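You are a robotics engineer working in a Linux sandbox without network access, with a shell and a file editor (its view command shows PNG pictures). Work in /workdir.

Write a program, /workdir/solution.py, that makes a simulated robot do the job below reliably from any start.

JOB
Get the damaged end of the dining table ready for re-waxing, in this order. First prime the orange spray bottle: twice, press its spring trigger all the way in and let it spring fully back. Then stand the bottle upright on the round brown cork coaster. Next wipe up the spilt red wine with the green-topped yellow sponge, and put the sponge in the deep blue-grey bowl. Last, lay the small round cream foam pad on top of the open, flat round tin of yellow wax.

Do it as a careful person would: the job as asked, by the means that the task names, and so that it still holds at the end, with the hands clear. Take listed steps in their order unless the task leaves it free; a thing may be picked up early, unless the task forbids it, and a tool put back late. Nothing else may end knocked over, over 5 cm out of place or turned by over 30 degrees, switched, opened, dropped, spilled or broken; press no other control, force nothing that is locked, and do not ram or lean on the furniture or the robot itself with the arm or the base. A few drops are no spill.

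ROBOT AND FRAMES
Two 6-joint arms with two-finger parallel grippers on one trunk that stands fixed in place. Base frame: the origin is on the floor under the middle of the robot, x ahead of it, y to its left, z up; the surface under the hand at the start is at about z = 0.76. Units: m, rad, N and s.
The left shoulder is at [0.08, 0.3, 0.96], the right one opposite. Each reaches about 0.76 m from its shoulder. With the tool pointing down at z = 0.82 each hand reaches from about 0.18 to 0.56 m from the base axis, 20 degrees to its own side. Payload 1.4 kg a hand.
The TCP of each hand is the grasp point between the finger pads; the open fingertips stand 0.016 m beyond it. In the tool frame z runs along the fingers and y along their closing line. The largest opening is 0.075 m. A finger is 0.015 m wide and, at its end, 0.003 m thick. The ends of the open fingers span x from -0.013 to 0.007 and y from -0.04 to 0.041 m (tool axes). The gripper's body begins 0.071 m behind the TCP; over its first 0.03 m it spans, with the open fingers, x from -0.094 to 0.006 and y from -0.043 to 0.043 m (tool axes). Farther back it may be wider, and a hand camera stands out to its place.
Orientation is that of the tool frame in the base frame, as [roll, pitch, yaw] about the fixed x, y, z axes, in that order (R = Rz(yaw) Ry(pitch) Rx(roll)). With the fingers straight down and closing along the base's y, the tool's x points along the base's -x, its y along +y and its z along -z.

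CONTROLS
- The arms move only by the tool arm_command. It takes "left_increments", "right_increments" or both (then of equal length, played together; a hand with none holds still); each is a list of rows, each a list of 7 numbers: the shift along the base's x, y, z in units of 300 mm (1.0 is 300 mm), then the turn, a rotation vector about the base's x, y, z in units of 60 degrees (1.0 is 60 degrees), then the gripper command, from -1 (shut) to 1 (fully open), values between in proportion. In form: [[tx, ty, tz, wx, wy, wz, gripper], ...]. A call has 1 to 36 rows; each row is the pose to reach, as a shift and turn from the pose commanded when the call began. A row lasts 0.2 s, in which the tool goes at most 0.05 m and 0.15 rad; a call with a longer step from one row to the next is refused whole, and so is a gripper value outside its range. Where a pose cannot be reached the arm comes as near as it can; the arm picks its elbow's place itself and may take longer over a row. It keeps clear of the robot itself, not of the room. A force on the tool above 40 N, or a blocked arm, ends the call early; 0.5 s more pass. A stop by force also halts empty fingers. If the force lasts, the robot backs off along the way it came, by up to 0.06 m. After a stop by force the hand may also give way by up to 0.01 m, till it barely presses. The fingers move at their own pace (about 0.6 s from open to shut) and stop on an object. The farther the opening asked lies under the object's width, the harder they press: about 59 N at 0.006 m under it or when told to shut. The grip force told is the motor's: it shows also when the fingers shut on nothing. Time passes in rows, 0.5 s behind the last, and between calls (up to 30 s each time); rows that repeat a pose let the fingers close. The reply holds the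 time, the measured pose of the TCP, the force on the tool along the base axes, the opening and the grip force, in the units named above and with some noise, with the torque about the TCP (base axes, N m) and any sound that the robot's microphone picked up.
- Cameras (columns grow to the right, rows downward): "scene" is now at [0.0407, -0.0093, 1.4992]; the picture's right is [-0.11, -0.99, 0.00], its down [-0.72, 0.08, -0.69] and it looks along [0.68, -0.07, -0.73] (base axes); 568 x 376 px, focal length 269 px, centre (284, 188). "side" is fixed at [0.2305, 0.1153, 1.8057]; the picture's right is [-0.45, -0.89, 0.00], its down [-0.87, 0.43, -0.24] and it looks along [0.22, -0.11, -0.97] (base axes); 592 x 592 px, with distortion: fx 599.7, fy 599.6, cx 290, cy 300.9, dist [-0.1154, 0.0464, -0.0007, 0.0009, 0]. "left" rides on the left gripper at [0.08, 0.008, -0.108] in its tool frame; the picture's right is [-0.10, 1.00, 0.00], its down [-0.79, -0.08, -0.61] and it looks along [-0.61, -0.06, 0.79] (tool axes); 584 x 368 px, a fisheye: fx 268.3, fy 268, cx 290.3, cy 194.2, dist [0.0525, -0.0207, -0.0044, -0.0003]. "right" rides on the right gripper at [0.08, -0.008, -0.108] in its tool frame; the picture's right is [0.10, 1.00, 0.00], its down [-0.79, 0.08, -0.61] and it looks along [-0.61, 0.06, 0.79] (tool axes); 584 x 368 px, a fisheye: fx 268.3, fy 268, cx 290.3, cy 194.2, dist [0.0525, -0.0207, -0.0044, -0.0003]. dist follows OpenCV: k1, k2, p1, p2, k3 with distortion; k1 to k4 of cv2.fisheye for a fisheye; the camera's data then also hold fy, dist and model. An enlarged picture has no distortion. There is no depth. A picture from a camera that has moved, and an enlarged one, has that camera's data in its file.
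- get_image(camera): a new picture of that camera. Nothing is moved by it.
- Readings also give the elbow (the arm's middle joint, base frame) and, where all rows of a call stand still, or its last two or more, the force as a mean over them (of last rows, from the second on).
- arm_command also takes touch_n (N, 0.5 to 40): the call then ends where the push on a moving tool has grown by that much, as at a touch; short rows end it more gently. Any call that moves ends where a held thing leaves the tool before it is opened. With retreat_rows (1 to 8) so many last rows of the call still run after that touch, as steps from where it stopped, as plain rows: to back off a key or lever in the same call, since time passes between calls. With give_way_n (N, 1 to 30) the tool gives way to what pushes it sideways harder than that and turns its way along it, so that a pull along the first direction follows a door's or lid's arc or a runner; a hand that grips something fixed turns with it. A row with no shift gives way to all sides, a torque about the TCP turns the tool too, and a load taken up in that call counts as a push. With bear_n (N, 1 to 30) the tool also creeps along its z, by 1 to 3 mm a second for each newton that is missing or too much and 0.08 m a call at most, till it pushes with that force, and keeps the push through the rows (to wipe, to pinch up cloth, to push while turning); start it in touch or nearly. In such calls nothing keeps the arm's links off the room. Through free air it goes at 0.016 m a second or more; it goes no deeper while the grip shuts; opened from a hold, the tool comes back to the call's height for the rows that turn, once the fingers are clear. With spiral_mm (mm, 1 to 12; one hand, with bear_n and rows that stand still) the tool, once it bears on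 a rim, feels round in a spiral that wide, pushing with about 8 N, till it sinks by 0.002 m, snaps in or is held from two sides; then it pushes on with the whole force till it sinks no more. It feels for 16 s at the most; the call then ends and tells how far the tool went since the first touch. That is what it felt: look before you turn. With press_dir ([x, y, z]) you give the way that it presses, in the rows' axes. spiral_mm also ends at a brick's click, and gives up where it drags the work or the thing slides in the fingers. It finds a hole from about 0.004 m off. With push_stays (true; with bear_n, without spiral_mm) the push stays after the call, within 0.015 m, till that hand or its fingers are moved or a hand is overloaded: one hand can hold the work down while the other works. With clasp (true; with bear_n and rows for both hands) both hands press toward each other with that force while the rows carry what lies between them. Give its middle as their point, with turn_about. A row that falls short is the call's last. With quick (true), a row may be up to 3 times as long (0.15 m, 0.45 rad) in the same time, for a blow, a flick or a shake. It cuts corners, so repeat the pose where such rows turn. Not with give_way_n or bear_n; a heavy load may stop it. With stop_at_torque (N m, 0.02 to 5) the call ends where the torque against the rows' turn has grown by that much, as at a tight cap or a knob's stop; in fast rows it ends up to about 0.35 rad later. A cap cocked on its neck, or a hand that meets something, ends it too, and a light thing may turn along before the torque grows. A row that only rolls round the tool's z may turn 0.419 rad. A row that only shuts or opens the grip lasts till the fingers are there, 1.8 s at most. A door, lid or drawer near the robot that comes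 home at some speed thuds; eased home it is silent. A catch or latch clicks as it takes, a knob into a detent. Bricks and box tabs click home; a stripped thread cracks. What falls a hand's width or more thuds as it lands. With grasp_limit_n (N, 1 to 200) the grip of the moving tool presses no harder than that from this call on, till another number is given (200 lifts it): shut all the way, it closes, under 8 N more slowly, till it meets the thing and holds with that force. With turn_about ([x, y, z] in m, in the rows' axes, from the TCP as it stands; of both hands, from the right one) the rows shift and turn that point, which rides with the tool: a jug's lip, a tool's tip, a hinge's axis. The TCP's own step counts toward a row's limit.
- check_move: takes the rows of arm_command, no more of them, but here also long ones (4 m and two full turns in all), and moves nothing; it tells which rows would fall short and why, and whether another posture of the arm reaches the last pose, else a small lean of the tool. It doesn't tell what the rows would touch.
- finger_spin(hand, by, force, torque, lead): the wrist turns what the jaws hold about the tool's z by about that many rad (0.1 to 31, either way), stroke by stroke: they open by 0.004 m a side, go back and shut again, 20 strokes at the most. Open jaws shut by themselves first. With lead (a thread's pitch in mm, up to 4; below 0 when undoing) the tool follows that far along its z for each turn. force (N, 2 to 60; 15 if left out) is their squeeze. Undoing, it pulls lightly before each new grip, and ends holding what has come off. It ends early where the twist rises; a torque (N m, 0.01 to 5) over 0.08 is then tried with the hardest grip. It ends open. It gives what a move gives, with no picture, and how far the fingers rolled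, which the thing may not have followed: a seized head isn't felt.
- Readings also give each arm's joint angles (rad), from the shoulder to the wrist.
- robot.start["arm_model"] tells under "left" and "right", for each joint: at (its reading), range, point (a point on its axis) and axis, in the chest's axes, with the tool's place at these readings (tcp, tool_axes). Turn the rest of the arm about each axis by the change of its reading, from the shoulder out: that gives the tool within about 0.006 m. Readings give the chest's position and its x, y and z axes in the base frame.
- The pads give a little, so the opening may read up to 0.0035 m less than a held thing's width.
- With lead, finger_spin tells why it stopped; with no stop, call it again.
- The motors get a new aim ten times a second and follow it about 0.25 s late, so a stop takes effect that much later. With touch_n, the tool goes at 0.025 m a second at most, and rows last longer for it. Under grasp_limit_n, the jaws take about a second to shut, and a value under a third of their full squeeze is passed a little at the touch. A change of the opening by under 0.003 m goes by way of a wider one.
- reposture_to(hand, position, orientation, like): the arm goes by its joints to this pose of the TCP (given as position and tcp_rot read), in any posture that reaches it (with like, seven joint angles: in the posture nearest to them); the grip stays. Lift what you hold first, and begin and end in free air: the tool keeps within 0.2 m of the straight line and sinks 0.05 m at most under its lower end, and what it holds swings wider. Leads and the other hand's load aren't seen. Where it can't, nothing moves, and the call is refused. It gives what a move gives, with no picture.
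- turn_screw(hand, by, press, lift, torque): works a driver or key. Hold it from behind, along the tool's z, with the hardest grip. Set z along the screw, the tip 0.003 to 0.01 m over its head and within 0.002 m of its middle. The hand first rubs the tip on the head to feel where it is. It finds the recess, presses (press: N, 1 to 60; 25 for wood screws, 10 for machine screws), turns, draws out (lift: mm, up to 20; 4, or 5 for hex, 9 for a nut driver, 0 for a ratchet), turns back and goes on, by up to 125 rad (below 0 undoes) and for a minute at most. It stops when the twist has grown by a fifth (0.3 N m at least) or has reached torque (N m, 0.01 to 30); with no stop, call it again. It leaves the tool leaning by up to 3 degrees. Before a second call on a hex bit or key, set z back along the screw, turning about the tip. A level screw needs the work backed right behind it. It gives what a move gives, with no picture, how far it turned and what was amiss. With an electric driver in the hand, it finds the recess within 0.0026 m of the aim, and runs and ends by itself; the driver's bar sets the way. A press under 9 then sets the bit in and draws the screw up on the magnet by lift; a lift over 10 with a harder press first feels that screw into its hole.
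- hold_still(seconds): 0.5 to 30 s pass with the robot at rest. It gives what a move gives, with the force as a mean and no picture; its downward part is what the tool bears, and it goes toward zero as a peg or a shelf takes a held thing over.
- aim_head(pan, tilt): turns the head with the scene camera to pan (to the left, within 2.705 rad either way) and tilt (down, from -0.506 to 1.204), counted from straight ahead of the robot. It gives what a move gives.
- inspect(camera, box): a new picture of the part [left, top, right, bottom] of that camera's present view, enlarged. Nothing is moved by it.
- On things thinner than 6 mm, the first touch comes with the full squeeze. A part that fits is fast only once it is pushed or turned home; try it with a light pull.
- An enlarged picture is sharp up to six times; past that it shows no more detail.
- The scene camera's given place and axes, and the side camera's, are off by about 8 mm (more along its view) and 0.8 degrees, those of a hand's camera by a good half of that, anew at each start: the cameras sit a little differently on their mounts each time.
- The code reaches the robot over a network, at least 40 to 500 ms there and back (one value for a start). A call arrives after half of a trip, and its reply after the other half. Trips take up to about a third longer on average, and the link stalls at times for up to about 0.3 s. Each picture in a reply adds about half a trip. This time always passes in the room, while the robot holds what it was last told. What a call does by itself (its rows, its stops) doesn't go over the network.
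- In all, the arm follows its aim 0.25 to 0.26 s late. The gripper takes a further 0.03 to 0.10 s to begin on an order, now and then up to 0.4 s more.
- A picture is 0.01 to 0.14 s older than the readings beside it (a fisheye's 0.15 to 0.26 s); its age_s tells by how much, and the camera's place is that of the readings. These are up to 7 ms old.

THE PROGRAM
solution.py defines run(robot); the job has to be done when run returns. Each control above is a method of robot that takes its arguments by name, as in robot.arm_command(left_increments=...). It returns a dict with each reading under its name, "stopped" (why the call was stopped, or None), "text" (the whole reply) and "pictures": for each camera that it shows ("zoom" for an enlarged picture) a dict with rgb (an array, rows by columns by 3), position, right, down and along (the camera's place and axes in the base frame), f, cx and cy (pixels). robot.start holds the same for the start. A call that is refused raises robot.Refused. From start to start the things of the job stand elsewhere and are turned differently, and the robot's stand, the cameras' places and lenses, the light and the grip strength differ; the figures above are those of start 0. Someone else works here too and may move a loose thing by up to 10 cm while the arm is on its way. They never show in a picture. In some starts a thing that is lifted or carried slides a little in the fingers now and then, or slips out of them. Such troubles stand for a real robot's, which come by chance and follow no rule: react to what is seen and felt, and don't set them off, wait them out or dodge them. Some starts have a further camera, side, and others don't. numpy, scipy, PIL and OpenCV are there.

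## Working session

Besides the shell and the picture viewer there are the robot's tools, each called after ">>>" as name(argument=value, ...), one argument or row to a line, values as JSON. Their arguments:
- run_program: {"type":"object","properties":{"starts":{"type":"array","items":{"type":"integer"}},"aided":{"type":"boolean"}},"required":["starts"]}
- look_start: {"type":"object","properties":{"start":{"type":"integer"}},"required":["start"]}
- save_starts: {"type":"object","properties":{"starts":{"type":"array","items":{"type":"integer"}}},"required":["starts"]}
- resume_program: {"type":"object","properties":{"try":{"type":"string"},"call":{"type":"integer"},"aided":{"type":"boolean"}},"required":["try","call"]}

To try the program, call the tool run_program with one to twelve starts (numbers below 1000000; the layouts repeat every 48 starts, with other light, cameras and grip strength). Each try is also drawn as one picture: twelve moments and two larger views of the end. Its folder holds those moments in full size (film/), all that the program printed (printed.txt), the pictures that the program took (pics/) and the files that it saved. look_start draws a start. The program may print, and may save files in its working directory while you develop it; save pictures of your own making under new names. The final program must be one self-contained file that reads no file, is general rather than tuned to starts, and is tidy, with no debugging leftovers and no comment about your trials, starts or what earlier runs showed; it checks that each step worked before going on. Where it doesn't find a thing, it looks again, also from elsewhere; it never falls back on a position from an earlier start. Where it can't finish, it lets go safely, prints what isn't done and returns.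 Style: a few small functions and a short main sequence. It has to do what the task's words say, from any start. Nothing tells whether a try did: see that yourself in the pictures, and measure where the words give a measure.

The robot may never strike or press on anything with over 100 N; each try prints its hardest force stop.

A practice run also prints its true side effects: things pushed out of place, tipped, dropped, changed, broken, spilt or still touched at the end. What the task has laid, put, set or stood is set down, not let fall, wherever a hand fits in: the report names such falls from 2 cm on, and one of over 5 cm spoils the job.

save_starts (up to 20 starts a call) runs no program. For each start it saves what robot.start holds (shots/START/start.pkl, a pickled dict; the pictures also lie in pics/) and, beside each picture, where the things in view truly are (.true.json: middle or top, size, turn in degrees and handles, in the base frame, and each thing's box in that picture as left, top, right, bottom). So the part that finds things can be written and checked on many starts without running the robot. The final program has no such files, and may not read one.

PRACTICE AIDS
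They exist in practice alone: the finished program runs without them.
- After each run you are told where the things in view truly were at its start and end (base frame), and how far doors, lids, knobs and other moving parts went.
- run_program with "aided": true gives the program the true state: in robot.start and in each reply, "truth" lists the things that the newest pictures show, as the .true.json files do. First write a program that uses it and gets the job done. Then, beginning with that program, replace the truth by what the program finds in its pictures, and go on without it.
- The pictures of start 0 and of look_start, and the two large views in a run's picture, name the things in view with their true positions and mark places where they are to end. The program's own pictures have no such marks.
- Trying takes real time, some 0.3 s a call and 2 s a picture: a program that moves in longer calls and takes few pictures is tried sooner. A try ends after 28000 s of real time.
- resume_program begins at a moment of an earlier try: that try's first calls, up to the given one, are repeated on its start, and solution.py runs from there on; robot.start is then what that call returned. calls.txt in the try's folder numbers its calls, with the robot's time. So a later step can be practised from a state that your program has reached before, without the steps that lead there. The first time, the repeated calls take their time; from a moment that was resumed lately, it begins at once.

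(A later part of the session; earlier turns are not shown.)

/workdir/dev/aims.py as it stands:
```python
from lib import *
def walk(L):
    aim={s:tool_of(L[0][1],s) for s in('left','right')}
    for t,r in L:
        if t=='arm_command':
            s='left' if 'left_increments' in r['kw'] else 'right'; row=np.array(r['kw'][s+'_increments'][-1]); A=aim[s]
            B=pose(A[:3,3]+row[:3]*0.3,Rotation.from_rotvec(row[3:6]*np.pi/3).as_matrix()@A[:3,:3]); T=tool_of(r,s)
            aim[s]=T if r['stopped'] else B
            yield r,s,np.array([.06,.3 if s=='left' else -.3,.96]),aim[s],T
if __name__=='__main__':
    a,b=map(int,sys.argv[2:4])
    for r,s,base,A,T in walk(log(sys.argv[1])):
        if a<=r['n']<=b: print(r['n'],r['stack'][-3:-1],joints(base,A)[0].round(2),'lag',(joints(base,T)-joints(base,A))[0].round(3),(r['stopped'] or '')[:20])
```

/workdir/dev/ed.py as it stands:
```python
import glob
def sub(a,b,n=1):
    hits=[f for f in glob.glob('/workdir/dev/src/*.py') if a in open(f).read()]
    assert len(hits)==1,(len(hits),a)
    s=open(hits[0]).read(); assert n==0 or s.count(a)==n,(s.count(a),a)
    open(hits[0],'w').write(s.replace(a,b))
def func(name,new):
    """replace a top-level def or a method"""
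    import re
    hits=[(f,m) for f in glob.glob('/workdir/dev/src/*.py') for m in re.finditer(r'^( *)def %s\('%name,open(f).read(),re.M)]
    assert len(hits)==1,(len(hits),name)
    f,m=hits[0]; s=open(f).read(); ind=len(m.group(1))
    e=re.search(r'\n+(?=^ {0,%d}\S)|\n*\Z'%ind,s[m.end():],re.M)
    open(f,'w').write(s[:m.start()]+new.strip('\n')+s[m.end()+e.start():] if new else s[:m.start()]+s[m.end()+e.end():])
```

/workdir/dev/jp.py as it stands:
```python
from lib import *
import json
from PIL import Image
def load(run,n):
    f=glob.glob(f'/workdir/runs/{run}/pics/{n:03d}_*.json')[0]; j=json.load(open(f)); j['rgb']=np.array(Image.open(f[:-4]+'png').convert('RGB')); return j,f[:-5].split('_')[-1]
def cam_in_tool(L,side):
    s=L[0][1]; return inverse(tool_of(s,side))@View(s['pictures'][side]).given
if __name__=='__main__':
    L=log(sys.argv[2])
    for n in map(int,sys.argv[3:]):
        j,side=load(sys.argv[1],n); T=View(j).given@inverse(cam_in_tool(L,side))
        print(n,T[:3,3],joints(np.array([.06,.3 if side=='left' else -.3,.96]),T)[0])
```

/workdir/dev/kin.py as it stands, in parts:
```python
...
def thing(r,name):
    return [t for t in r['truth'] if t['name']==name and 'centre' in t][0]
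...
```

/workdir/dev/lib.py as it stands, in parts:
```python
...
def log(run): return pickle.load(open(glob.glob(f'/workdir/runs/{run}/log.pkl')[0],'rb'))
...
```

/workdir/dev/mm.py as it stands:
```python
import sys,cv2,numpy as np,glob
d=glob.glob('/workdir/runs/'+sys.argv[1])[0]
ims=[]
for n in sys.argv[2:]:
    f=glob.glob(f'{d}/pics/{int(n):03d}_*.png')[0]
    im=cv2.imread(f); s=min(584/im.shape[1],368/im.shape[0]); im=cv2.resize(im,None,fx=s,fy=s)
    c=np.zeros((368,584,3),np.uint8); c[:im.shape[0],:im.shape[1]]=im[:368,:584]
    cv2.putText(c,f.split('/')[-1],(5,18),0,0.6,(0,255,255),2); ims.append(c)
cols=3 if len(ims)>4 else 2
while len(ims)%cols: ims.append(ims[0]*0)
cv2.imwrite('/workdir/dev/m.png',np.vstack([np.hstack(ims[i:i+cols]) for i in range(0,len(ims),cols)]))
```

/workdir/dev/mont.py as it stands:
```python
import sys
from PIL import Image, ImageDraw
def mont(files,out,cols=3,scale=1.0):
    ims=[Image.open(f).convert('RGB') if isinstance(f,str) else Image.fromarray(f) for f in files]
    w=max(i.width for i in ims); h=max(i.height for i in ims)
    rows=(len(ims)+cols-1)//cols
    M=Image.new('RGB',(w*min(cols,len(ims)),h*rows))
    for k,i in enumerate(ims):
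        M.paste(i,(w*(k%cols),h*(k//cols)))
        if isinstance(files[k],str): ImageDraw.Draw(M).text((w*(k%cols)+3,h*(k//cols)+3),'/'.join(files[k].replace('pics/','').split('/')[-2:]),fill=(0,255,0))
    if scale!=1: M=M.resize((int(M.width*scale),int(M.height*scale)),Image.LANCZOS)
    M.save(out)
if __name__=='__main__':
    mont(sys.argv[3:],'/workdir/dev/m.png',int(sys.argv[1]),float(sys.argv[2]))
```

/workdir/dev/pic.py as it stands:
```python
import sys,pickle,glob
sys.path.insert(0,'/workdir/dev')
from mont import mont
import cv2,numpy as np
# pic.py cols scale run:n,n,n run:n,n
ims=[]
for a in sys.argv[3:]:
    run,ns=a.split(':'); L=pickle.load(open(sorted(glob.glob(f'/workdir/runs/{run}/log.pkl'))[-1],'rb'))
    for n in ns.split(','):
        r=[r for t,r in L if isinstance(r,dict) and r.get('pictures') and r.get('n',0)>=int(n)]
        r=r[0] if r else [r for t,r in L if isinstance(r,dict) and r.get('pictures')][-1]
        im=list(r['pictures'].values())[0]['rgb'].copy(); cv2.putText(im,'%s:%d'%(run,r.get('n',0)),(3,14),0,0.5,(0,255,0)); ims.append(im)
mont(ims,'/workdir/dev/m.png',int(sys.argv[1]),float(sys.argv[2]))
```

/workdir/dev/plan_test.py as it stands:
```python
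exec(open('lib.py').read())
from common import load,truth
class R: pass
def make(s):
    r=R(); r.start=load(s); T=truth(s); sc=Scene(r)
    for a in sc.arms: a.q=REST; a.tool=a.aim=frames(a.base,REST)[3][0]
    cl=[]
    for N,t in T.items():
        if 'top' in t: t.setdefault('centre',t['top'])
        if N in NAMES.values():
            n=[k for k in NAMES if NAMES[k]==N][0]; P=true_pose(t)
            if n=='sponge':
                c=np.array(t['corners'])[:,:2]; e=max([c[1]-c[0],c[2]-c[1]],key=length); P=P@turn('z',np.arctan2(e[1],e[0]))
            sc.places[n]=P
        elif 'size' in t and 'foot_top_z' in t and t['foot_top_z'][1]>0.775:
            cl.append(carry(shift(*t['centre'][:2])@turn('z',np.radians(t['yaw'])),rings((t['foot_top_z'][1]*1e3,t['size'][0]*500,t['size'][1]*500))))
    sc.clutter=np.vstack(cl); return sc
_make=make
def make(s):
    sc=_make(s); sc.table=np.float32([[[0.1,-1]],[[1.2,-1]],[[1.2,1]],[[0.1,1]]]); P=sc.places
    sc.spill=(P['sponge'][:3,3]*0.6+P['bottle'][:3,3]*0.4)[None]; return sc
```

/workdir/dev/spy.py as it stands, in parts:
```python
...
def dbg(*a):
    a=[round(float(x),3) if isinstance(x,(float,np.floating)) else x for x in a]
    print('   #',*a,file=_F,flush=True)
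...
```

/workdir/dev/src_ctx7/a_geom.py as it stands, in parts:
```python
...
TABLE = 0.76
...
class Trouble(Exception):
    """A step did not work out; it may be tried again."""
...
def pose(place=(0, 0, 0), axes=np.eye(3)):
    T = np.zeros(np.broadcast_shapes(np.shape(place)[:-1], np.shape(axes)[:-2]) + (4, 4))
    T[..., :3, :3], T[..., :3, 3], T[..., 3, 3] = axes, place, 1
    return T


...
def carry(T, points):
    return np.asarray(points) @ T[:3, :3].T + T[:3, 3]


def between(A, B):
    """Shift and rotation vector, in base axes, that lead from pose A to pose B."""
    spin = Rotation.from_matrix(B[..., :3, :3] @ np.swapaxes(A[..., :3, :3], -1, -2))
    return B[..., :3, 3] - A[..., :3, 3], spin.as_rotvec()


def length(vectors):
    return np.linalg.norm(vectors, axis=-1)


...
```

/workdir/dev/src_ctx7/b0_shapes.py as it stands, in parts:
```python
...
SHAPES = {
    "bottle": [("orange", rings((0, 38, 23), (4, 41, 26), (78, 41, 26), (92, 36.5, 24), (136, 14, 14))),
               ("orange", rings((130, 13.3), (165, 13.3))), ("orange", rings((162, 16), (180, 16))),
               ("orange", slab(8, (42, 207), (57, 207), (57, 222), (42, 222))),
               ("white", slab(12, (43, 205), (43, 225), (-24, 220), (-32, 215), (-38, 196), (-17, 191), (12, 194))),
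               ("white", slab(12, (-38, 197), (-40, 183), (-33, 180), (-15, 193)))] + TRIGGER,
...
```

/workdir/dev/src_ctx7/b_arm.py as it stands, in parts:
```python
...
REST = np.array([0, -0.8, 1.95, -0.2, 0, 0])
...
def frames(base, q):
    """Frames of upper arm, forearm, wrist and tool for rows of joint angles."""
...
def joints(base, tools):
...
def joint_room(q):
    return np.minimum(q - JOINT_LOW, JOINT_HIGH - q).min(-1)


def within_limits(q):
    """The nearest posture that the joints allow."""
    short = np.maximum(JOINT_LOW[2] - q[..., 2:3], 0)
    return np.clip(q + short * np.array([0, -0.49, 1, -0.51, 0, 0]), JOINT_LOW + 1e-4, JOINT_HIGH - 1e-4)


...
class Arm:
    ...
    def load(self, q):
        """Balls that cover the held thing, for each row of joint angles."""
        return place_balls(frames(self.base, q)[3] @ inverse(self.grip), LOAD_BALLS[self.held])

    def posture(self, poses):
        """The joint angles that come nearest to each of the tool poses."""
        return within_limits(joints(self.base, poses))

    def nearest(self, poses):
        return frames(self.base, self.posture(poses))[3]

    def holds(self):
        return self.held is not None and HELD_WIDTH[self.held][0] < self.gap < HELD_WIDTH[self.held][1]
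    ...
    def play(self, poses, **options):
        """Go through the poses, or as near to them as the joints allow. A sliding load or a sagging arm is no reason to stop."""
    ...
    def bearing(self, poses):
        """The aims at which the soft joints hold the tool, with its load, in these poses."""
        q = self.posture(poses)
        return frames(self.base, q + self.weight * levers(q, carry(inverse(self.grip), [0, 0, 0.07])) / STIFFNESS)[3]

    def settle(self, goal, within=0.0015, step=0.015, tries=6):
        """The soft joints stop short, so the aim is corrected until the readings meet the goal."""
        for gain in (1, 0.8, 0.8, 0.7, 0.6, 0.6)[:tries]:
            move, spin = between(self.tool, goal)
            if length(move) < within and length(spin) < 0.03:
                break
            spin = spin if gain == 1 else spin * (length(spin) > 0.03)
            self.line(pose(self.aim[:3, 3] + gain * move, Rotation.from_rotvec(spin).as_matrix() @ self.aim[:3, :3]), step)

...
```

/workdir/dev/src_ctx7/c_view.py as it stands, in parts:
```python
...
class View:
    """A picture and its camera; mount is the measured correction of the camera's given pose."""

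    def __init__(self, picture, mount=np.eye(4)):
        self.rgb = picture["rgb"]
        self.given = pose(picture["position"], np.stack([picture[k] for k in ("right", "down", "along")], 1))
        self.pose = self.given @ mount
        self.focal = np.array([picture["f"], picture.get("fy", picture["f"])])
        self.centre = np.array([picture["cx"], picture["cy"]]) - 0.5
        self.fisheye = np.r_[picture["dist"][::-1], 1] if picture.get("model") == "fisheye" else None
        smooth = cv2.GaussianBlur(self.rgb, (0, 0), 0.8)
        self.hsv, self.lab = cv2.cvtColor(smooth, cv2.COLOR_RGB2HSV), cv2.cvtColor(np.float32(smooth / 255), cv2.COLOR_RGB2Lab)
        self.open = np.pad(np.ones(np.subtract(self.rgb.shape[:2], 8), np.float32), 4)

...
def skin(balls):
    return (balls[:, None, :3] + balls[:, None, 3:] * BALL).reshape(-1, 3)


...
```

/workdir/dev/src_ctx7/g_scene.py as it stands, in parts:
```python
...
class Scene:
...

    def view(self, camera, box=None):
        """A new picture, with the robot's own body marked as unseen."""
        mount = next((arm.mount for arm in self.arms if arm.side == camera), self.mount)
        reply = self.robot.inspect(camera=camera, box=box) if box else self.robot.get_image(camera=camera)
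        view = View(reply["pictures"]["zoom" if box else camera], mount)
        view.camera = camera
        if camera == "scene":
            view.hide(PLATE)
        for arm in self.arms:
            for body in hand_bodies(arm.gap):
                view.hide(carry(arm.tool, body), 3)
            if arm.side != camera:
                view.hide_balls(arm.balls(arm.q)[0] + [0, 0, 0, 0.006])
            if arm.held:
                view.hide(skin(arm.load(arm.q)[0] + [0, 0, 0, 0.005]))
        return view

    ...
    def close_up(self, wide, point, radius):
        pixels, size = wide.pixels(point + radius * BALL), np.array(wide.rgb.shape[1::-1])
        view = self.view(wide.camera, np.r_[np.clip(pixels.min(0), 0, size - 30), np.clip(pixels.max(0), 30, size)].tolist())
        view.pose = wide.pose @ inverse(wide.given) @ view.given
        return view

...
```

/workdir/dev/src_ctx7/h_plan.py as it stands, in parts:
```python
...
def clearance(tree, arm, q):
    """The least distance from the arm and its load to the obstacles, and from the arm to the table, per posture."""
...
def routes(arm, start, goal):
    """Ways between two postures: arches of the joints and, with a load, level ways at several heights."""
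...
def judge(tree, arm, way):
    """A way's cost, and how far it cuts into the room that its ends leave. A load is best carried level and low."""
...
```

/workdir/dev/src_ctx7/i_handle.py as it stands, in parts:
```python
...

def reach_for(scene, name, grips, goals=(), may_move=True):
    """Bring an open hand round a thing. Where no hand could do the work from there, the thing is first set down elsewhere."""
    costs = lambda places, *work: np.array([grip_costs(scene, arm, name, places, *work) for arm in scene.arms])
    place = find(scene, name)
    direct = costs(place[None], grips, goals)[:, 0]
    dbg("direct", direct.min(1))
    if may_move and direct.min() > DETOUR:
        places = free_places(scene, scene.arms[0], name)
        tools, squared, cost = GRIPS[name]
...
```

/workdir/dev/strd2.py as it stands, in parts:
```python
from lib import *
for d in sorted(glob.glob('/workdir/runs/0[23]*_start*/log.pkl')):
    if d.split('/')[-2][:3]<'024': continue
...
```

```bash
cd /workdir/dev; sed -n '/^173 /,/^184 /p' ../runs/034_start268/trace.txt | cut -c1-170; python3 pic.py 3 1 034_start268:173,180,184; for d in ../runs/0[23]*_start*; do [ -f $d/trace.txt ] && grep -H "thud" $d/trace.txt | cut -c9-75; done
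```

```text
173  sight_support>track>view get_image camera=right
   # track bowl [ 0.007 -0.007 -0.002] [ 1. -3. -0.] 0.962 0.492
174 275.7 hover_home>settle>line R n1 d[ 3.8  3.4 10. ] p[ 0.458 -0.186  0.928] F[ 0.2  0.9 -1.7] gap 0.0396/5.7 
      T spo [0.46, -0.186, 0.907] 0.927
175 279.5 set_down>settle>line R n16 d[   1.3    1.6 -101.3] p[ 0.463 -0.183  0.836] F[ 1.  -0.4  1.9] gap 0.0396/6.6 
      T spo [0.465, -0.183, 0.816] 0.835
176 280.4 set_down>settle>line R n1 d[-2.4 -1.3 -7.6] p[ 0.46  -0.184  0.829] F[ 0.2 -0.3  0.5] gap 0.0396/6.1 
      T spo [0.462, -0.183, 0.809] 0.829
177  put_home>set_down>peek get_image camera=right
178 282.0 put_home>set_down>line R n4 d[ -0.    0.  -11.5] p[ 0.46  -0.184  0.818] F[-0.6  1.1  1.7] gap 0.0396/6.2 
      T spo [0.463, -0.183, 0.798] 0.817
179 283.4 set_down>withdraw>jaws R n2 d[-0.  0.  0.] p[ 0.459 -0.184  0.817] F[-2.1  0.4  1.1] gap 0.0745/0.1 grasp_limit_n=200
      T spo [0.46, -0.183, 0.797] 0.815
180 285.5 set_down>withdraw>line R n7 d[ 1.2  0.7 48.8] p[ 0.456 -0.184  0.853] F[-1.6  0.1 -3. ] gap 0.0745/0.1 
      T spo [0.464, -0.182, 0.818] 0.848
   # travel 16 3.335 -0.005 0.02
181 293.4 withdraw>park>travel R n35 d[-148.5 -116.4  541.2] p[ 0.313 -0.301  1.402] F[-0.5  0.  -1.9] gap 0.0745/0.0  !!  ['heard: thud']
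      T spo [0.445, -0.187, 0.801] 0.831
      T bowl [0.457, -0.183, 0.803] -11.0 0
182 294.6 find><genexpr>>look_toward aim_head pan=-0.35 tilt=1.0
183  <genexpr>>look_toward>view get_image camera=scene
184  examine>close_up>view inspect camera=scene box=[254.02 151.31 307.67 207.  ]
021_start182/trace.txt:99 162.1 prime_bottle>withdraw>travel L n36 
021_start183/trace.txt:66 124.4 prime_bottle>withdraw>travel L n36 
025_start185/trace.txt:129 204.6 achieve>prime_bottle>travel L n36 
034_start268/trace.txt:181 293.4 withdraw>park>travel R n35 d[-148.
034_start273/trace.txt:48 95.3 let_go>withdraw>line R n7 d[-2.4  4.
034_start273/trace.txt:49 103.6 withdraw>park>travel R n36 d[  39.3
```

View /workdir/dev/m.png

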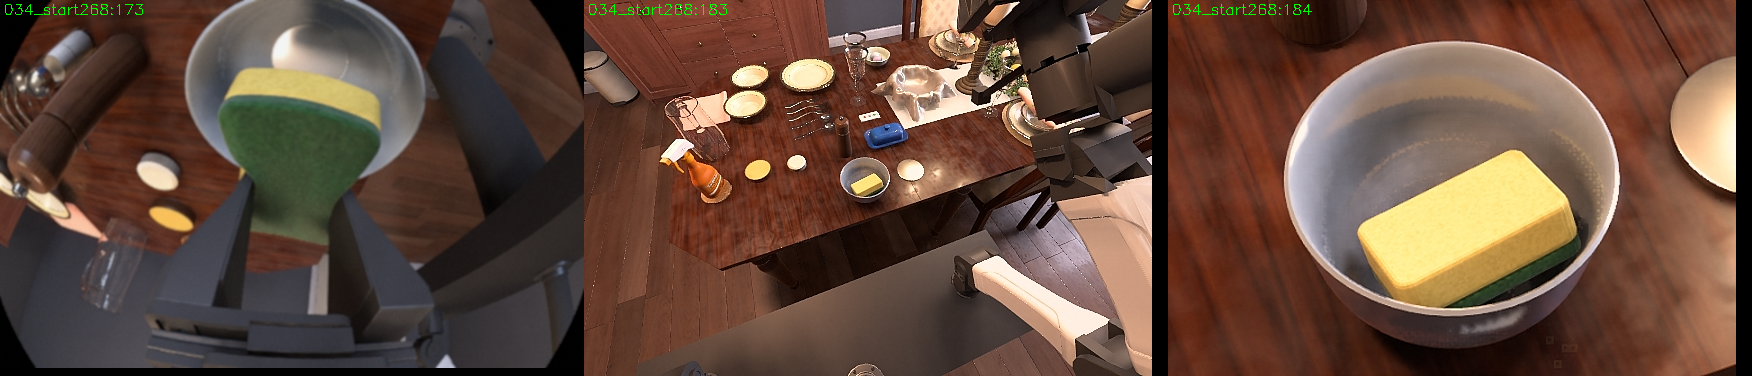

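```bash
cd /workdir/runs; for s in 278 274 270; do ls 033_start$s/pics | grep -E "(left|right).png" | tr '\n' ' ' | sed 's/.png//g'; echo; done
```

```text
000_left 000_right 009_left 017_right 056_left 074_left 092_left 096_left 122_left 136_left 139_left 142_left 148_left 152_left 157_left 162_left 166_left 185_left 191_left 233_right 237_right 259_right 288_right 295_right 310_right 
000_left 000_right 008_left 017_right 054_left 064_left 081_left 090_left 100_left 106_left 111_left 127_left 131_left 137_left 144_left 152_left 158_left 163_left 168_left 190_left 194_left 219_left 223_left 268_left 272_left 299_left 326_left 353_left 357_left 368_left 
000_left 000_right 008_left 018_right 054_left 059_left 064_left 073_left 079_left 084_left 090_left 095_left 116_left 120_left 146_left 150_left 190_right 193_right 216_right 252_left 257_left 274_left 
```

```bash
cd /workdir/dev; python3 mm.py 033_start278 56 74 92 96 122 136; cp m.png m0.png;  python3 mm.py 033_start274 54 64 81 90 100 106 111 127 131; python3 jp.py 033_start274 034_start272 54 64 81 90 100 106 111 127 131; python3 jp.py 033_start278 034_start272 56 74 92 96 122 136 139
```

```text
54 [0.521 0.31  0.908] [ 0.32   0.584  2.371 -1.39   0.963  0.054]
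64 [0.508 0.296 0.853] [ 0.281  0.737  2.424 -1.523  0.879 -0.   ]
81 [0.523 0.308 0.909] [ 0.313  0.581  2.368 -1.385  0.958  0.054]
90 [0.511 0.296 0.858] [ 0.279  0.728  2.42  -1.524  0.878  0.004]
100 [0.554 0.275 0.893] [ 0.185  0.735  2.295 -1.552  0.77   0.019]
106 [0.555 0.276 0.887] [ 0.182  0.737  2.295 -1.526  0.755  0.026]
111 [0.555 0.277 0.884] [ 0.183  0.741  2.295 -1.522  0.748  0.03 ]
127 [0.523 0.303 0.906] [ 0.166  0.433  2.502 -1.262  0.489  0.105]
131 [0.525 0.299 0.927] [ 0.14   0.38   2.513 -1.268  0.435  0.11 ]
56 [0.333 0.145 1.006] [-0.309 -0.109  1.891  0.97   0.603  0.945]
74 [0.331 0.144 1.004] [-0.315 -0.115  1.902  0.966  0.598  0.936]
92 [0.332 0.145 1.005] [-0.31  -0.109  1.892  0.974  0.602  0.943]
96 [0.342 0.127 1.007] [-0.358 -0.061  1.847  0.937  0.582  0.888]
122 [0.323 0.106 0.951] [-1.135  0.286  2.023  0.995 -0.892  1.429]
136 [0.323 0.106 0.952] [-1.138  0.296  2.01   1.016 -0.894  1.411]
139 [0.329 0.104 0.945] [-1.133  0.325  2.042  0.928 -0.951  1.42 ]
```

View /workdir/dev/m0.png

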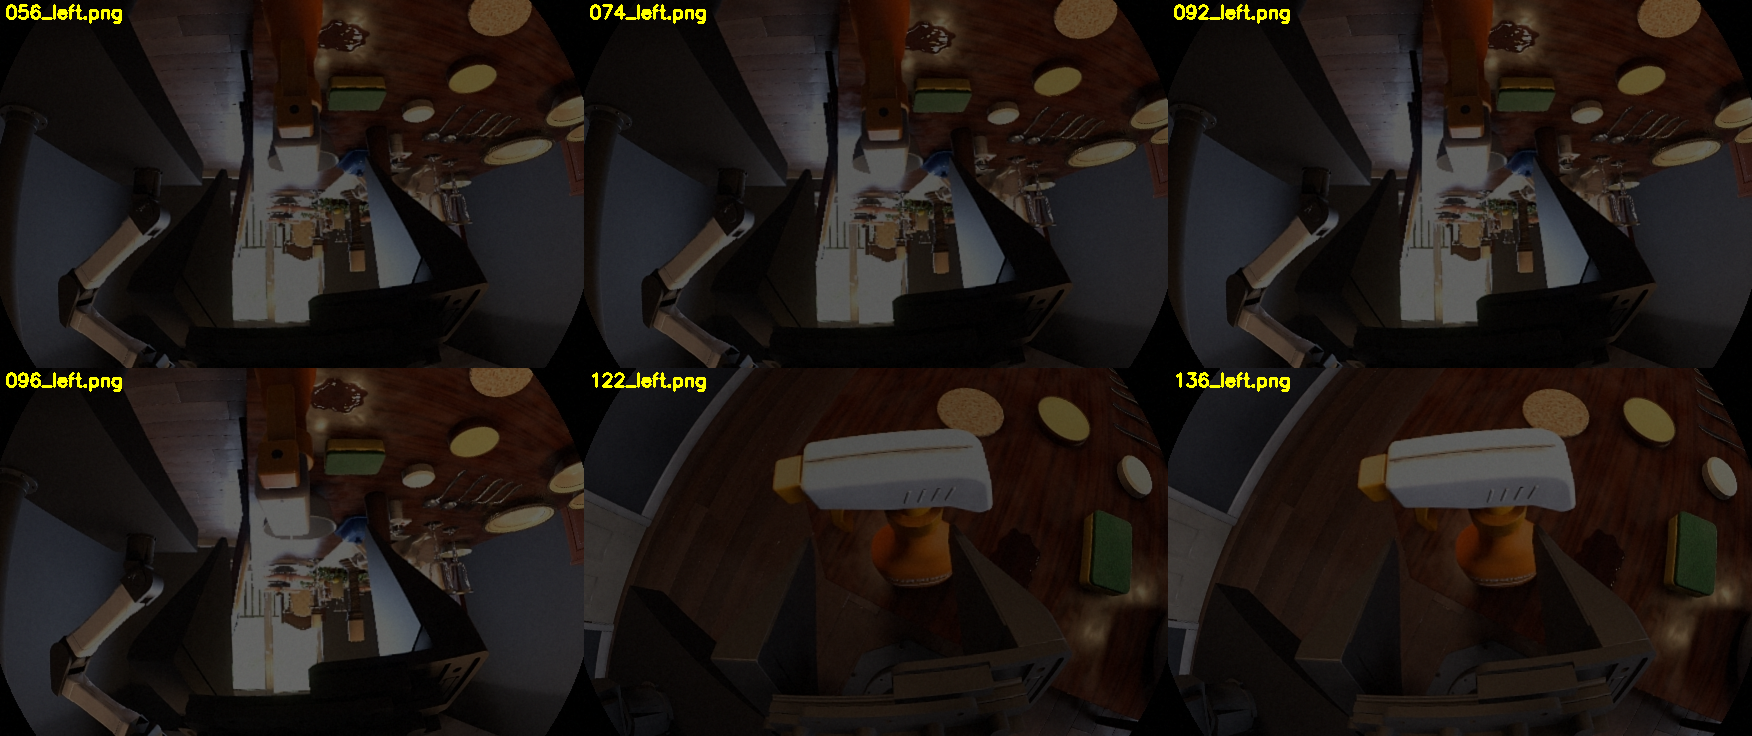

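View /workdir/dev/m.png

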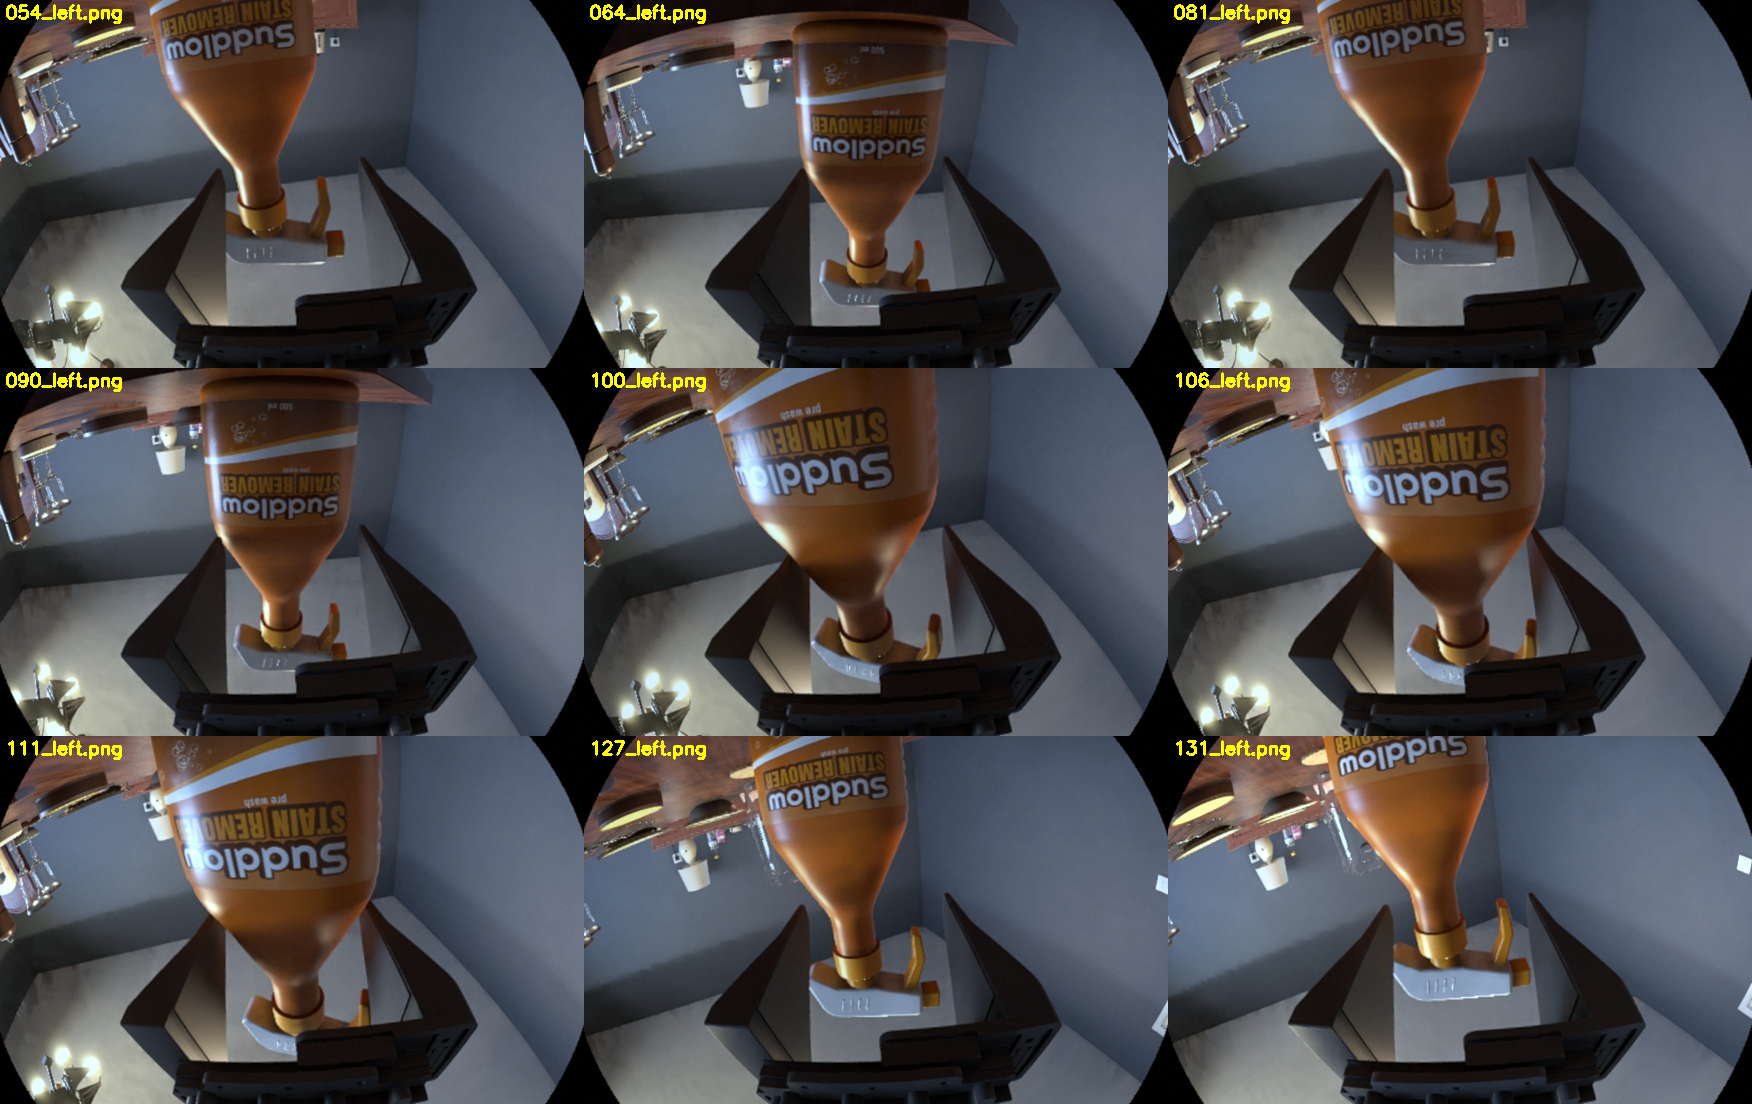

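```bash
cd /workdir/dev; cat > expo.py <<'EOF'
import glob,cv2,numpy as np
rows=[]
for d in sorted(glob.glob('/workdir/runs/0*_start*')):
    if d.split('/')[-1][:3]<'016': continue
    for cam in ('scene','left','right'):
        fs=sorted(glob.glob(f'{d}/pics/*_{cam}.png'))
        fs=fs[:1]+fs[1::max(1,len(fs)//5)]
        v=[np.percentile(cv2.imread(f).max(-1),[50,99.7]) for f in fs]; v=np.array(v).astype(int)
        rows.append((v[:,1].min(),d.split('/')[-1],cam,v[:,1],v[:,0]))
rows.sort(key=lambda r:r[0])
for r in rows[:28]: print(*r[1:])
print(len(rows),np.percentile([r[0] for r in rows],[10,25,50]))
EOF
python3 expo.py
```

```text
Traceback (most recent call last):
  File "/workdir/dev/expo.py", line 9, in <module>
    rows.append((v[:,1].min(),d.split('/')[-1],cam,v[:,1],v[:,0]))
                 ~^^^^^
IndexError: too many indices for array: array is 1-dimensional, but 2 were indexed
```

```bash
cd /workdir/dev; sed -i 's/        v=\[np/        if not fs: continue\n        v=[np/' expo.py; python3 expo.py
```

```text
033_start278 left [ 89  88 100  96  96  95  96] [28 37 33 30 32 31 30]
025_start187 left [183 209 214 214 213 197] [ 73 100  90  92  88  67]
020_start170 right [193 204 189 190 186 211] [66 95 58 57 51 55]
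020_start171 right [249 241 218 238 238 192 238] [102 119  83  92  79  76  81]
017_start156 right [247 255 205 236 239 238 230] [ 86 121  77  58  70  66  76]
021_start180 left [234 244 205 236 208 247] [ 87 114  69  81  72  80]
031_start258 left [228 217 213 241 205 237] [ 84 100  76  78  64  75]
028_start105678 left [215 228 233 209 210 229 206] [ 92 121  89  79  78  69  60]
016_start151 right [234 235 221 223 213 222 222] [ 83 111  77  78  74  78  78]
019_start148 right [233 224 253 244 213 231 247] [ 83 104  78  88  64  72  79]
016_start101 right [240 235 215 255 245 249 237] [ 79 112  81  66  75  61  75]
029_start254 left [243 254 218 243 215 244] [ 86 119  71  85  69  79]
030_start254 left [243 254 255 237 237 215] [ 86 119  93  78  81  69]
032_start105678 left [215 228 233 222 220 232 216] [ 92 121  89  80  82  73  70]
016_start153 right [241 255 255 217 255 254 255] [ 96 144 110  66  96  86  89]
021_start181 right [241 252 238 217 249 241 252] [ 95 124  90  81  76  78  85]
025_start190 scene [219 219 225 218 219 218 219] [70 73 79 73 71 71 72]
020_start168 right [237 245 235 237 241 219] [ 82 111  83  90  65  73]
020_start172 right [244 255 238 244 235 227 251 219] [ 79 136  73  74  89  64  77  61]
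017_start151 right [234 235 244 246 220 221 223] [ 83 111  81  74  72  56  78]
021_start180 right [232 236 253 246 220 251 239] [ 83 104  86  74  78  82  81]
029_start252 right [247 255 232 228 235 220] [ 87 120  80  78  62  58]
031_start262 left [255 247 221 232 241 248 255] [ 67 118  56  66  61  64  67]
021_start178 left [242 255 222 245 248 244 239] [ 94 114  79  96  96  81  85]
033_start269 left [223 255 253 250 255 247 254 230] [ 92 117  89  78  83  78  81  71]
031_start267 right [255 236 224 236 236 226] [ 96 111  79  83  83  68]
033_start275 left [230 243 224 225 255 238 250] [ 87 116  82  84  84  71  79]
018_start147 right [254 255 255 225 247 237 244 255] [ 94 135  89  82  91  83  90  96]
358 [228. 242. 254.]
```

```bash
cd /workdir/dev; cat > lag2.py <<'EOF'
from aims import *
out=[]; nonconv=[]
for d in sorted(glob.glob('/workdir/runs/0[23]*_start*/log.pkl')):
    run=d.split('/')[-2]
    if run[:3]<sys.argv[1]: continue
    W=list(walk(pickle.load(open(d,'rb')))); n=0
    for (r,s,base,A,T),nx in zip(W,W[1:]):
        if r['stack'][-2:]==['reach_for','travel'] and nx[0]['stack'][-1]!='travel': out.append((round(1000*length(between(A,T)[0])),run,r['n']))
        if 'settle' in r['stack']:
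            n+=1
            if nx[0]['stack']!=r['stack'] or nx[0]['n']!=r['n']+1:
                if n>=6: nonconv.append((run,r['n'],'>'.join(r['stack'][1:-2]).replace('reach_for>',''),np.round(1000*between(T,A)[0]),np.round(300*np.array(r['kw'][s+'_increments'][-1][:3]),1),round(joint_room(joints(base,A))[0],2)))
                n=0
print(len(out),sorted(out)[-8:],np.median([o[0] for o in out]))
for x in nonconv:
    if length(x[4])>2.2: print(*x)
print(len(nonconv))
EOF
python3 lag2.py 026; cat src/h_plan.py | sed -n 1,85p
```

```text
233 [(45, '030_start256', 42), (88, '034_start273', 41), (3017, '028_start83456', 246), (5579, '028_start83456', 265), (7976, '028_start83456', 284), (10176, '028_start83456', 303), (12177, '028_start83456', 322), (13904, '028_start83456', 341)] 5.0
026_start189 70 prime_bottle>set_down [ -2.   6. -17.] [-2.1  0.  -5.8] 0.31
026_start189 188 wipe_spill>pick_up>close_in [2. 1. 3.] [2.1 0.6 3.3] 0.45
027_start241 87 prime_bottle>straddle>settle [1. 1. 6.] [1.1 0.2 2.6] 0.31
028_start50003 156 wipe_spill>pick_up>close_in [0. 0. 0.] [1.6 1.1 3.4] 0.15
028_start50003 257 put_home>pick_up>pick_up>close_in [ 1. -3.  8.] [0.3 0.  2.5] 0.08
028_start50003 295 put_home>pick_up>close_in [-10.  11. -22.] [-1.   1.2 -1.9] 0.55
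028_start72345 84 prime_bottle>straddle [-2.  0. -7.] [-0.1 -0.2 -2.4] 0.39
029_start250 377 put_home>hover_home>hover_home [-21.   3. -50.] [-1.3  1.1 -4.7] 0.12
029_start250 500 put_home>pick_up>close_in [0. 0. 0.] [ -6.4   5.1 -10.2] 0.28
029_start250 675 put_home>pick_up>close_in [ 8.  0. 21.] [1.7 0.6 5.4] 0.27
029_start250 683 put_home>pick_up>close_in [-23.   3. -44.] [-6.   0.9 -7.2] 0.0
029_start251 280 put_home>pick_up>close_in [ -6.   7. -20.] [-1.1  0.5 -1.9] 0.31
029_start254 250 put_home>pick_up>close_in [-0. -1.  5.] [ 0.3 -0.   2.6] 0.76
031_start258 77 prime_bottle>straddle [ 1. -0. -6.] [-0.1 -0.2 -2.3] 0.38
031_start259 63 prime_bottle>press>straddle [ 3.  1. 21.] [0.1 0.5 2.9] 0.52
031_start260 59 prime_bottle>press>straddle [ 1.  4. 23.] [0.7 0.5 2.4] 0.49
031_start263 64 prime_bottle>press>straddle [-1. -1.  4.] [-1.7 -0.1 -1.9] 0.07
031_start266 55 prime_bottle>close_in [ 1.  2. 15.] [-0.   0.6  3.2] 0.14
031_start266 161 wipe_spill>pick_up>close_in [3. 0. 2.] [1.2 0.6 2.4] 0.71
031_start267 106 prime_bottle>straddle [ 2. -0. -3.] [-0.1 -0.1 -2.4] 0.58
032_start198 237 put_home>set_down>push_pad [-18.   0. -28.] [-2.2  0.1 -3.2] 0.27
032_start259 64 prime_bottle>press>straddle [ 3. -1. 13.] [-0.2 -0.3  2.3] 0.54
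032_start259 265 put_home>pick_up>close_in [ -8.   7. -18.] [-1.4  1.  -1.8] 0.24
032_start259 283 put_home>hover_home [ 3.  0. 12.] [-0.2 -0.2  3.8] 0.0
032_start259 296 put_home>set_down>push_pad [ 2. -1. 12.] [0.3 0.1 4. ] 0.62
032_start260 60 prime_bottle>press>straddle [ 1.  3. 14.] [0.4 0.3 2.3] 0.43
034_start268 210 put_home>pick_up>close_in [-1. -1. -7.] [-0.6  0.2 -2.2] 0.38
034_start268 218 put_home>pick_up>close_in [-2.  1. -7.] [-1.   0.3 -3.3] 0.24
106


# ---------------------------------------------------------------- planning

JOINT_SWEEP = np.array([1.5, 1.5, 1.2, 1, 1, 1])
SWINGS = np.array([(yaw, -0.6, 0, 0, 0, 0) for yaw in (0, 0.2, -0.2)])
PACE = {None: 0.036, "bottle": 0.012, "sponge": 0.02, "pad": 0.02}


def obstacles(scene, arm, ignore=()):
    """A search tree of columns under all that stands on the table, with the robot's plate (and its margin), pole and other arm."""
    tops = [scene.clutter]
    for name in set(scene.places) - {*ignore, arm.held}:
        for _, points in SHAPES[name]:
            inner = points if name == "bowl" else (points[::2, None] + points[1::2]).reshape(-1, 3) / 2
            tops.append(carry(scene.places[name], np.vstack([points, inner])))
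    thin = lambda points: np.unique(np.round(points / 0.006), axis=0) * 0.006
    columns = (thin(np.vstack(tops)) - np.outer(np.arange(0, 0.3, 0.012), [0, 0, 1])[:, None]).reshape(-1, 3)
    plate = np.mgrid[-0.1:0.186:0.015, -0.442:0.444:0.015, 0.86:0.906:0.015].reshape(3, -1).T
    other = next(each for each in scene.arms if each is not arm)
    balls = np.vstack([other.balls(other.q)[0], [*other.base, 0.05], [(-0.045, 0, z, 0.04) for z in np.arange(0.9, 1.5, 0.05)]])
    return cKDTree(np.vstack([thin(columns[columns[:, 2] > TABLE]), plate, skin(balls)]))


def clearance(tree, arm, q):
    """The least distance from the arm and its load to the obstacles, and from the arm to the table, per posture."""
    balls = arm.balls(q)
    above = (balls[:, 12:, 2] - balls[:, 12:, 3]).min(1) - TABLE
    if arm.held:
        balls = np.concatenate([balls, arm.load(q)], 1)
    apart = np.minimum(tree.query(balls[..., :3], distance_upper_bound=0.12)[0], 0.12) - balls[..., 3]
    return np.minimum(apart.min(1), 1.5 * above)


def awkwardness(tree, arm, tools, weight=0):
    """A cost for each tool pose, which grows near obstacles and joint limits, and where a weight makes the arm sag far."""
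    q = joints(arm.base, tools)
    room, cost = joint_room(q), np.full(len(q), np.inf)
    if (room > 0).any():
        apart = clearance(tree, arm, q[room > 0])
        sag = weight * levers(q[room > 0]) ** 2 @ (1 / STIFFNESS) if weight > 1 else 0
        cost[room > 0] = np.where(apart > -0.02, 5 * np.maximum(1 - apart / 0.04, 0) ** 3, np.inf) + (np.maximum(sag - 0.04, 0) / 0.01) ** 3
    return (cost + np.maximum(1 - room / 0.25, 0) ** 2).reshape(np.shape(tools)[:-2])


def joint_path(corners, step=0.09):
    return np.concatenate([a + (b - a) * eased(int(length((b - a) * JOINT_SWEEP) / step) + 1) for a, b in zip(corners, corners[1:])])


def routes(arm, start, goal):
    """Ways between two postures: arches of the joints and, with a load, level ways at several heights."""
    over = lambda q: [q, *arm.posture(shift(z=np.array([0.08, 0.18, 0.3])) @ frames(arm.base, q)[3]), *within_limits(q + SWINGS)]
    ways = [joint_path([start, a, b, goal], 2.5 * PACE[arm.held]) for a in over(start) for b in over(goal)]
    A, B = frames(arm.base, [start, goal])[3]
    for z in max(A[2, 3], B[2, 3]) + np.array([0, 0.02, 0.04, 0.07, 0.11, 0.16]) if arm.held else ():
        ways.append(arm.posture(straight([A, shift(z=z - A[2, 3]) @ A, shift(z=z - B[2, 3]) @ B, B], PACE[arm.held])))
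    return [np.vstack([start, way]) for way in ways if wrist_radius(way).min() >= min(0.06, wrist_radius(ways[0]).min())]


def judge(tree, arm, way):
    """A way's cost, and how far it cuts into the room that its ends leave. A load is best carried level and low."""
    apart = clearance(tree, arm, way)
    effort, cut = 1 + 60 * np.maximum(1 - apart / 0.06, 0) ** 3, min(apart[0], apart[-1], 0.015) - apart.min()
    if arm.held:
        low = (arm.load(way) @ [0, 0, 1, -1]).min(1) - TABLE
        slant = 1 - (frames(arm.base, way)[3] @ inverse(arm.grip))[:, 2, 2]
        effort, cut = effort + 20 * low + 30 * WEIGHTS[arm.held] * slant, max(cut, min(low[0], low[-1], 0.03) - low.min() - 0.002)
    return effort[1:] @ length(np.diff(way, axis=0) * JOINT_SWEEP) + 1000 * max(cut, 0), cut


def travel(scene, arm, goal):
    """Move the hand to the joint angles by the best of the ways."""
    tree = obstacles(scene, arm, ["coaster"])
    ways = routes(arm, within_limits(arm.q), goal)
    costs, cuts = np.transpose([judge(tree, arm, way) for way in ways])
    best = costs.argmin()
    dbg("travel", best, costs[best], cuts[best], clearance(tree, arm, ways[best]).min())
    if cuts[best] > 0.02 and goal is not REST:
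        raise Trouble(f"the {arm.side} hand's way is blocked")
    tools = frames(arm.base, ways[best])[3]
    arm.play(arm.bearing(tools) if arm.held else tools)


def park(scene, arm):
    """Raise the arm out of sight. After a stop its aim is known only roughly; here, in free air, the readings tell it."""
```

```bash
cd /workdir/dev; cat > e1.py <<'EOF'
from ed import *
func("posture",'''
    def posture(self, poses):
        """The joint angles that come nearest to each of the tool poses. At a limit of the wrist the turn yields, not the place."""
        places, q = np.reshape(poses, (-1, 4, 4))[:, :3, 3], joints(self.base, poses)
        for _ in range(8 * (joint_room(q).min() < 0)):
            q = joints(self.base, pose(places, frames(self.base, (q + within_limits(q)) / 2)[3][:, :3, :3]))
        return within_limits(q)
''')
sub('''until the readings meet the goal."""
''','''until the readings meet the goal."""
        goal = pose(goal[:3, 3], self.nearest(goal)[0, :3, :3])
''')
# exposure
sub('''    """A picture and its camera; mount is the measured correction of the camera's given pose."""

    def __init__(self, picture, mount=np.eye(4)):
        self.rgb = picture["rgb"]
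''','''    """A picture, brightened by gain if it is dark, and its camera; mount is the measured correction of the camera's given pose."""

    def __init__(self, picture, mount=np.eye(4), gain=None):
        self.gain = gain or max(1, 215 / max(np.percentile(picture["rgb"].max(-1), 99.7), 30))
        self.rgb = cv2.convertScaleAbs(picture["rgb"], alpha=self.gain)
''')
sub('def view(self, camera, box=None):','def view(self, camera, box=None, gain=None):')
sub('else camera], mount)','else camera], mount, gain)')
sub('30, size)].tolist())','30, size)].tolist(), wide.gain)')
# routes
func("obstacles",'''
def tops(scene, name):
    """Points all over a thing."""
    spread = lambda points: points if name == "bowl" else np.vstack([points, (points[::2, None] + points[1::2]).reshape(-1, 3) / 2])
    return carry(scene.places[name], np.vstack([spread(points) for _, points in SHAPES[name]]))


def columns(points):
    """Points that fill the room between these and the table."""
    thin = lambda points: np.unique(np.round(points / 0.006), axis=0) * 0.006
    points = (thin(points) - np.outer(np.arange(0, 0.3, 0.012), [0, 0, 1])[:, None]).reshape(-1, 3)
    return thin(points[points[:, 2] > TABLE])


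def obstacles(scene, arm, ignore=()):
    """A search tree of all that stands on the table, with the robot's plate (and its margin), pole and other arm."""
    things = np.vstack([scene.clutter] + [tops(scene, name) for name in set(scene.places) - {*ignore, arm.held}])
    plate = np.mgrid[-0.1:0.186:0.015, -0.442:0.444:0.015, 0.86:0.906:0.015].reshape(3, -1).T
    other = next(each for each in scene.arms if each is not arm)
    balls = np.vstack([other.balls(other.q)[0], [*other.base, 0.05], [(-0.045, 0, z, 0.04) for z in np.arange(0.9, 1.5, 0.05)]])
    return cKDTree(np.vstack([columns(things), plate, skin(balls)]))
''')
func("travel",'''
def brushing(scene, arm, ways):
    """A further cost for each way that passes near the bottle, which topples at the lightest touch."""
    if "bottle" not in set(scene.places) - {arm.held}:
        return 0
    tree = cKDTree(columns(tops(scene, "bottle")))
    return np.array([2e4 * max(min(apart[0], apart[-1], 0.06) - apart.min(), 0) ** 2 for apart in (clearance(tree, arm, way) for way in ways)])


def travel(scene, arm, goal):
    """Move the hand to the joint angles by the best of the ways."""
    tree = obstacles(scene, arm, ["coaster"])
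    ways = routes(arm, within_limits(arm.q), goal)
    costs, cuts = np.transpose([judge(tree, arm, way) for way in ways])
    best = np.argmin(costs + brushing(scene, arm, ways))
    dbg("travel", best, costs[best], cuts[best], clearance(tree, arm, ways[best]).min())
    if cuts[best] > 0.02 and goal is not REST:
        raise Trouble(f"the {arm.side} hand's way is blocked")
    tools = frames(arm.base, ways[best])[3]
    arm.play(arm.bearing(tools) if arm.held else tools)
''')
EOF
python3 e1.py; grep -n "stand_off" src/*.py; (python3 route1.py 0 2 > f0.txt & python3 route1.py 1 2 > f1.txt; wait); sort -n f0.txt f1.txt | cut -c1-62 | awk 'NF>4'
```

```text
src/h_plan.py:141:def stand_off(grips):
src/h_plan.py:164:    return cost + awkwardness(tree, arm, tools, weight) + 0.5 * awkwardness(tree, arm, tools @ stand_off(grips))
src/i_handle.py:34:    travel(scene, arm, joints(arm.base, place @ grip @ stand_off(grips))[0])
 0 | l k  9 cost 1.8 room 0.30 end 41 min 37 ball  1 0.2s | l 
 1 | r k 10 cost 1.0 room 0.18 end 42 min 41 ball  1 0.2s | l 
 2 |                                                    | l k 
 3 |                                                    | l k 
 4 |                                                    | l k 
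 5 | r k 11 cost 0.3 room 0.46 end 42 min 38 ball  1 0.3s | l 
 6 | l k  6 cost 0.0 room 0.33 end 35 min 35 ball  1 0.2s | l 
 7 | r k 10 cost 0.8 room 0.37 end 42 min 39 ball  1 0.3s | l 
 8 | l k 15 cost 0.0 room 0.37 end 35 min 35 ball  0 0.3s | l 
 9 | r k 12 cost 0.0 room 0.44 end 41 min 41 ball  1 0.3s | l 
10 | l k  5 cost 1.5 room 0.42 end 30 min 30 ball  1 0.3s | l 
11 | r k  3 cost 0.0 room 0.52 end 41 min 41 ball  0 0.3s | l 
12 | r k  3 cost 0.1 room 0.37 end 41 min 41 ball  0 0.3s | l 
13 |                                                    | l k 
14 | r k  3 cost 0.1 room 0.39 end 41 min 39 ball  0 0.3s | l 
15 | l k 14 cost 0.1 room 0.52 end 30 min 30 ball  0 0.2s | l 
16 | r k  2 cost 0.2 room 0.38 end 42 min 38 ball  0 0.3s | l 
17 | r k  3 cost 0.0 room 0.61 end 41 min 39 ball  0 0.2s | l 
18 | r k  3 cost 0.0 room 0.45 end 41 min 41 ball  0 0.3s | l 
19 | r k 10 cost 0.7 room 0.51 end 42 min 38 ball  1 0.3s | l 
20 | r k 11 cost 0.2 room 0.42 end 42 min 42 ball  1 0.3s | l 
21 | l k 14 cost 0.5 room 0.09 end 30 min 30 ball  0 0.3s | l 
22 | r k  5 cost 0.2 room 0.49 end 30 min 30 ball  1 0.2s | l 
23 | l k 14 cost 0.5 room 0.09 end 30 min 30 ball  0 0.2s | l 
24 |                                                    | l k 
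25 |                                                    | l k 
26 | r k 10 cost 1.3 room 0.14 end 42 min 39 ball  1 0.4s | l 
27 | r k  1 cost 0.7 room 0.57 end 42 min 39 ball  0 0.3s | l 
28 | l k 10 cost 0.9 room 0.21 end 42 min 41 ball  1 0.3s | l 
29 |                                                    | l k 
30 | l k  0 cost 1.9 room 0.20 end 41 min 41 ball  0 0.3s | l 
31 | r k 11 cost 0.2 room 0.42 end 42 min 42 ball  1 0.4s | l 
32 | l k  5 cost 0.2 room 0.51 end 30 min 30 ball  1 0.3s | l 
33 | r k 10 cost 1.3 room 0.34 end 42 min 24 ball  0 0.4s | l 
34 | l k 11 cost 0.4 room 0.21 end 42 min 41 ball  1 0.3s | l 
35 | r k 12 cost 0.1 room 0.32 end 41 min 41 ball  1 0.2s | l 
36 | r k  5 cost 0.4 room 0.11 end 30 min 30 ball  1 0.3s | l 
37 | r k  1 cost 0.8 room 0.51 end 42 min 39 ball  0 0.3s | l 
38 | r k 10 cost 5.7 room 0.34 end 42 min 39 ball  1 0.3s | l 
39 | l k 15 cost 0.0 room 0.37 end 35 min 35 ball  0 0.3s | l 
40 |                                                    | r k 
41 |                                                    | l k 
42 | r k  3 cost 0.0 room 0.47 end 41 min 41 ball  0 0.2s | l 
43 | r k  4 cost 3.2 room 0.00 end 24 min 24 ball  1 0.3s | l 
44 |                                                    | l k 
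45 |                                                    | l k 
46 | l k 15 cost 0.1 room 0.17 end 35 min 35 ball  0 0.3s | l 
47 | l k  1 cost 1.2 room 0.17 end 42 min 41 ball  0 0.2s | l 
```

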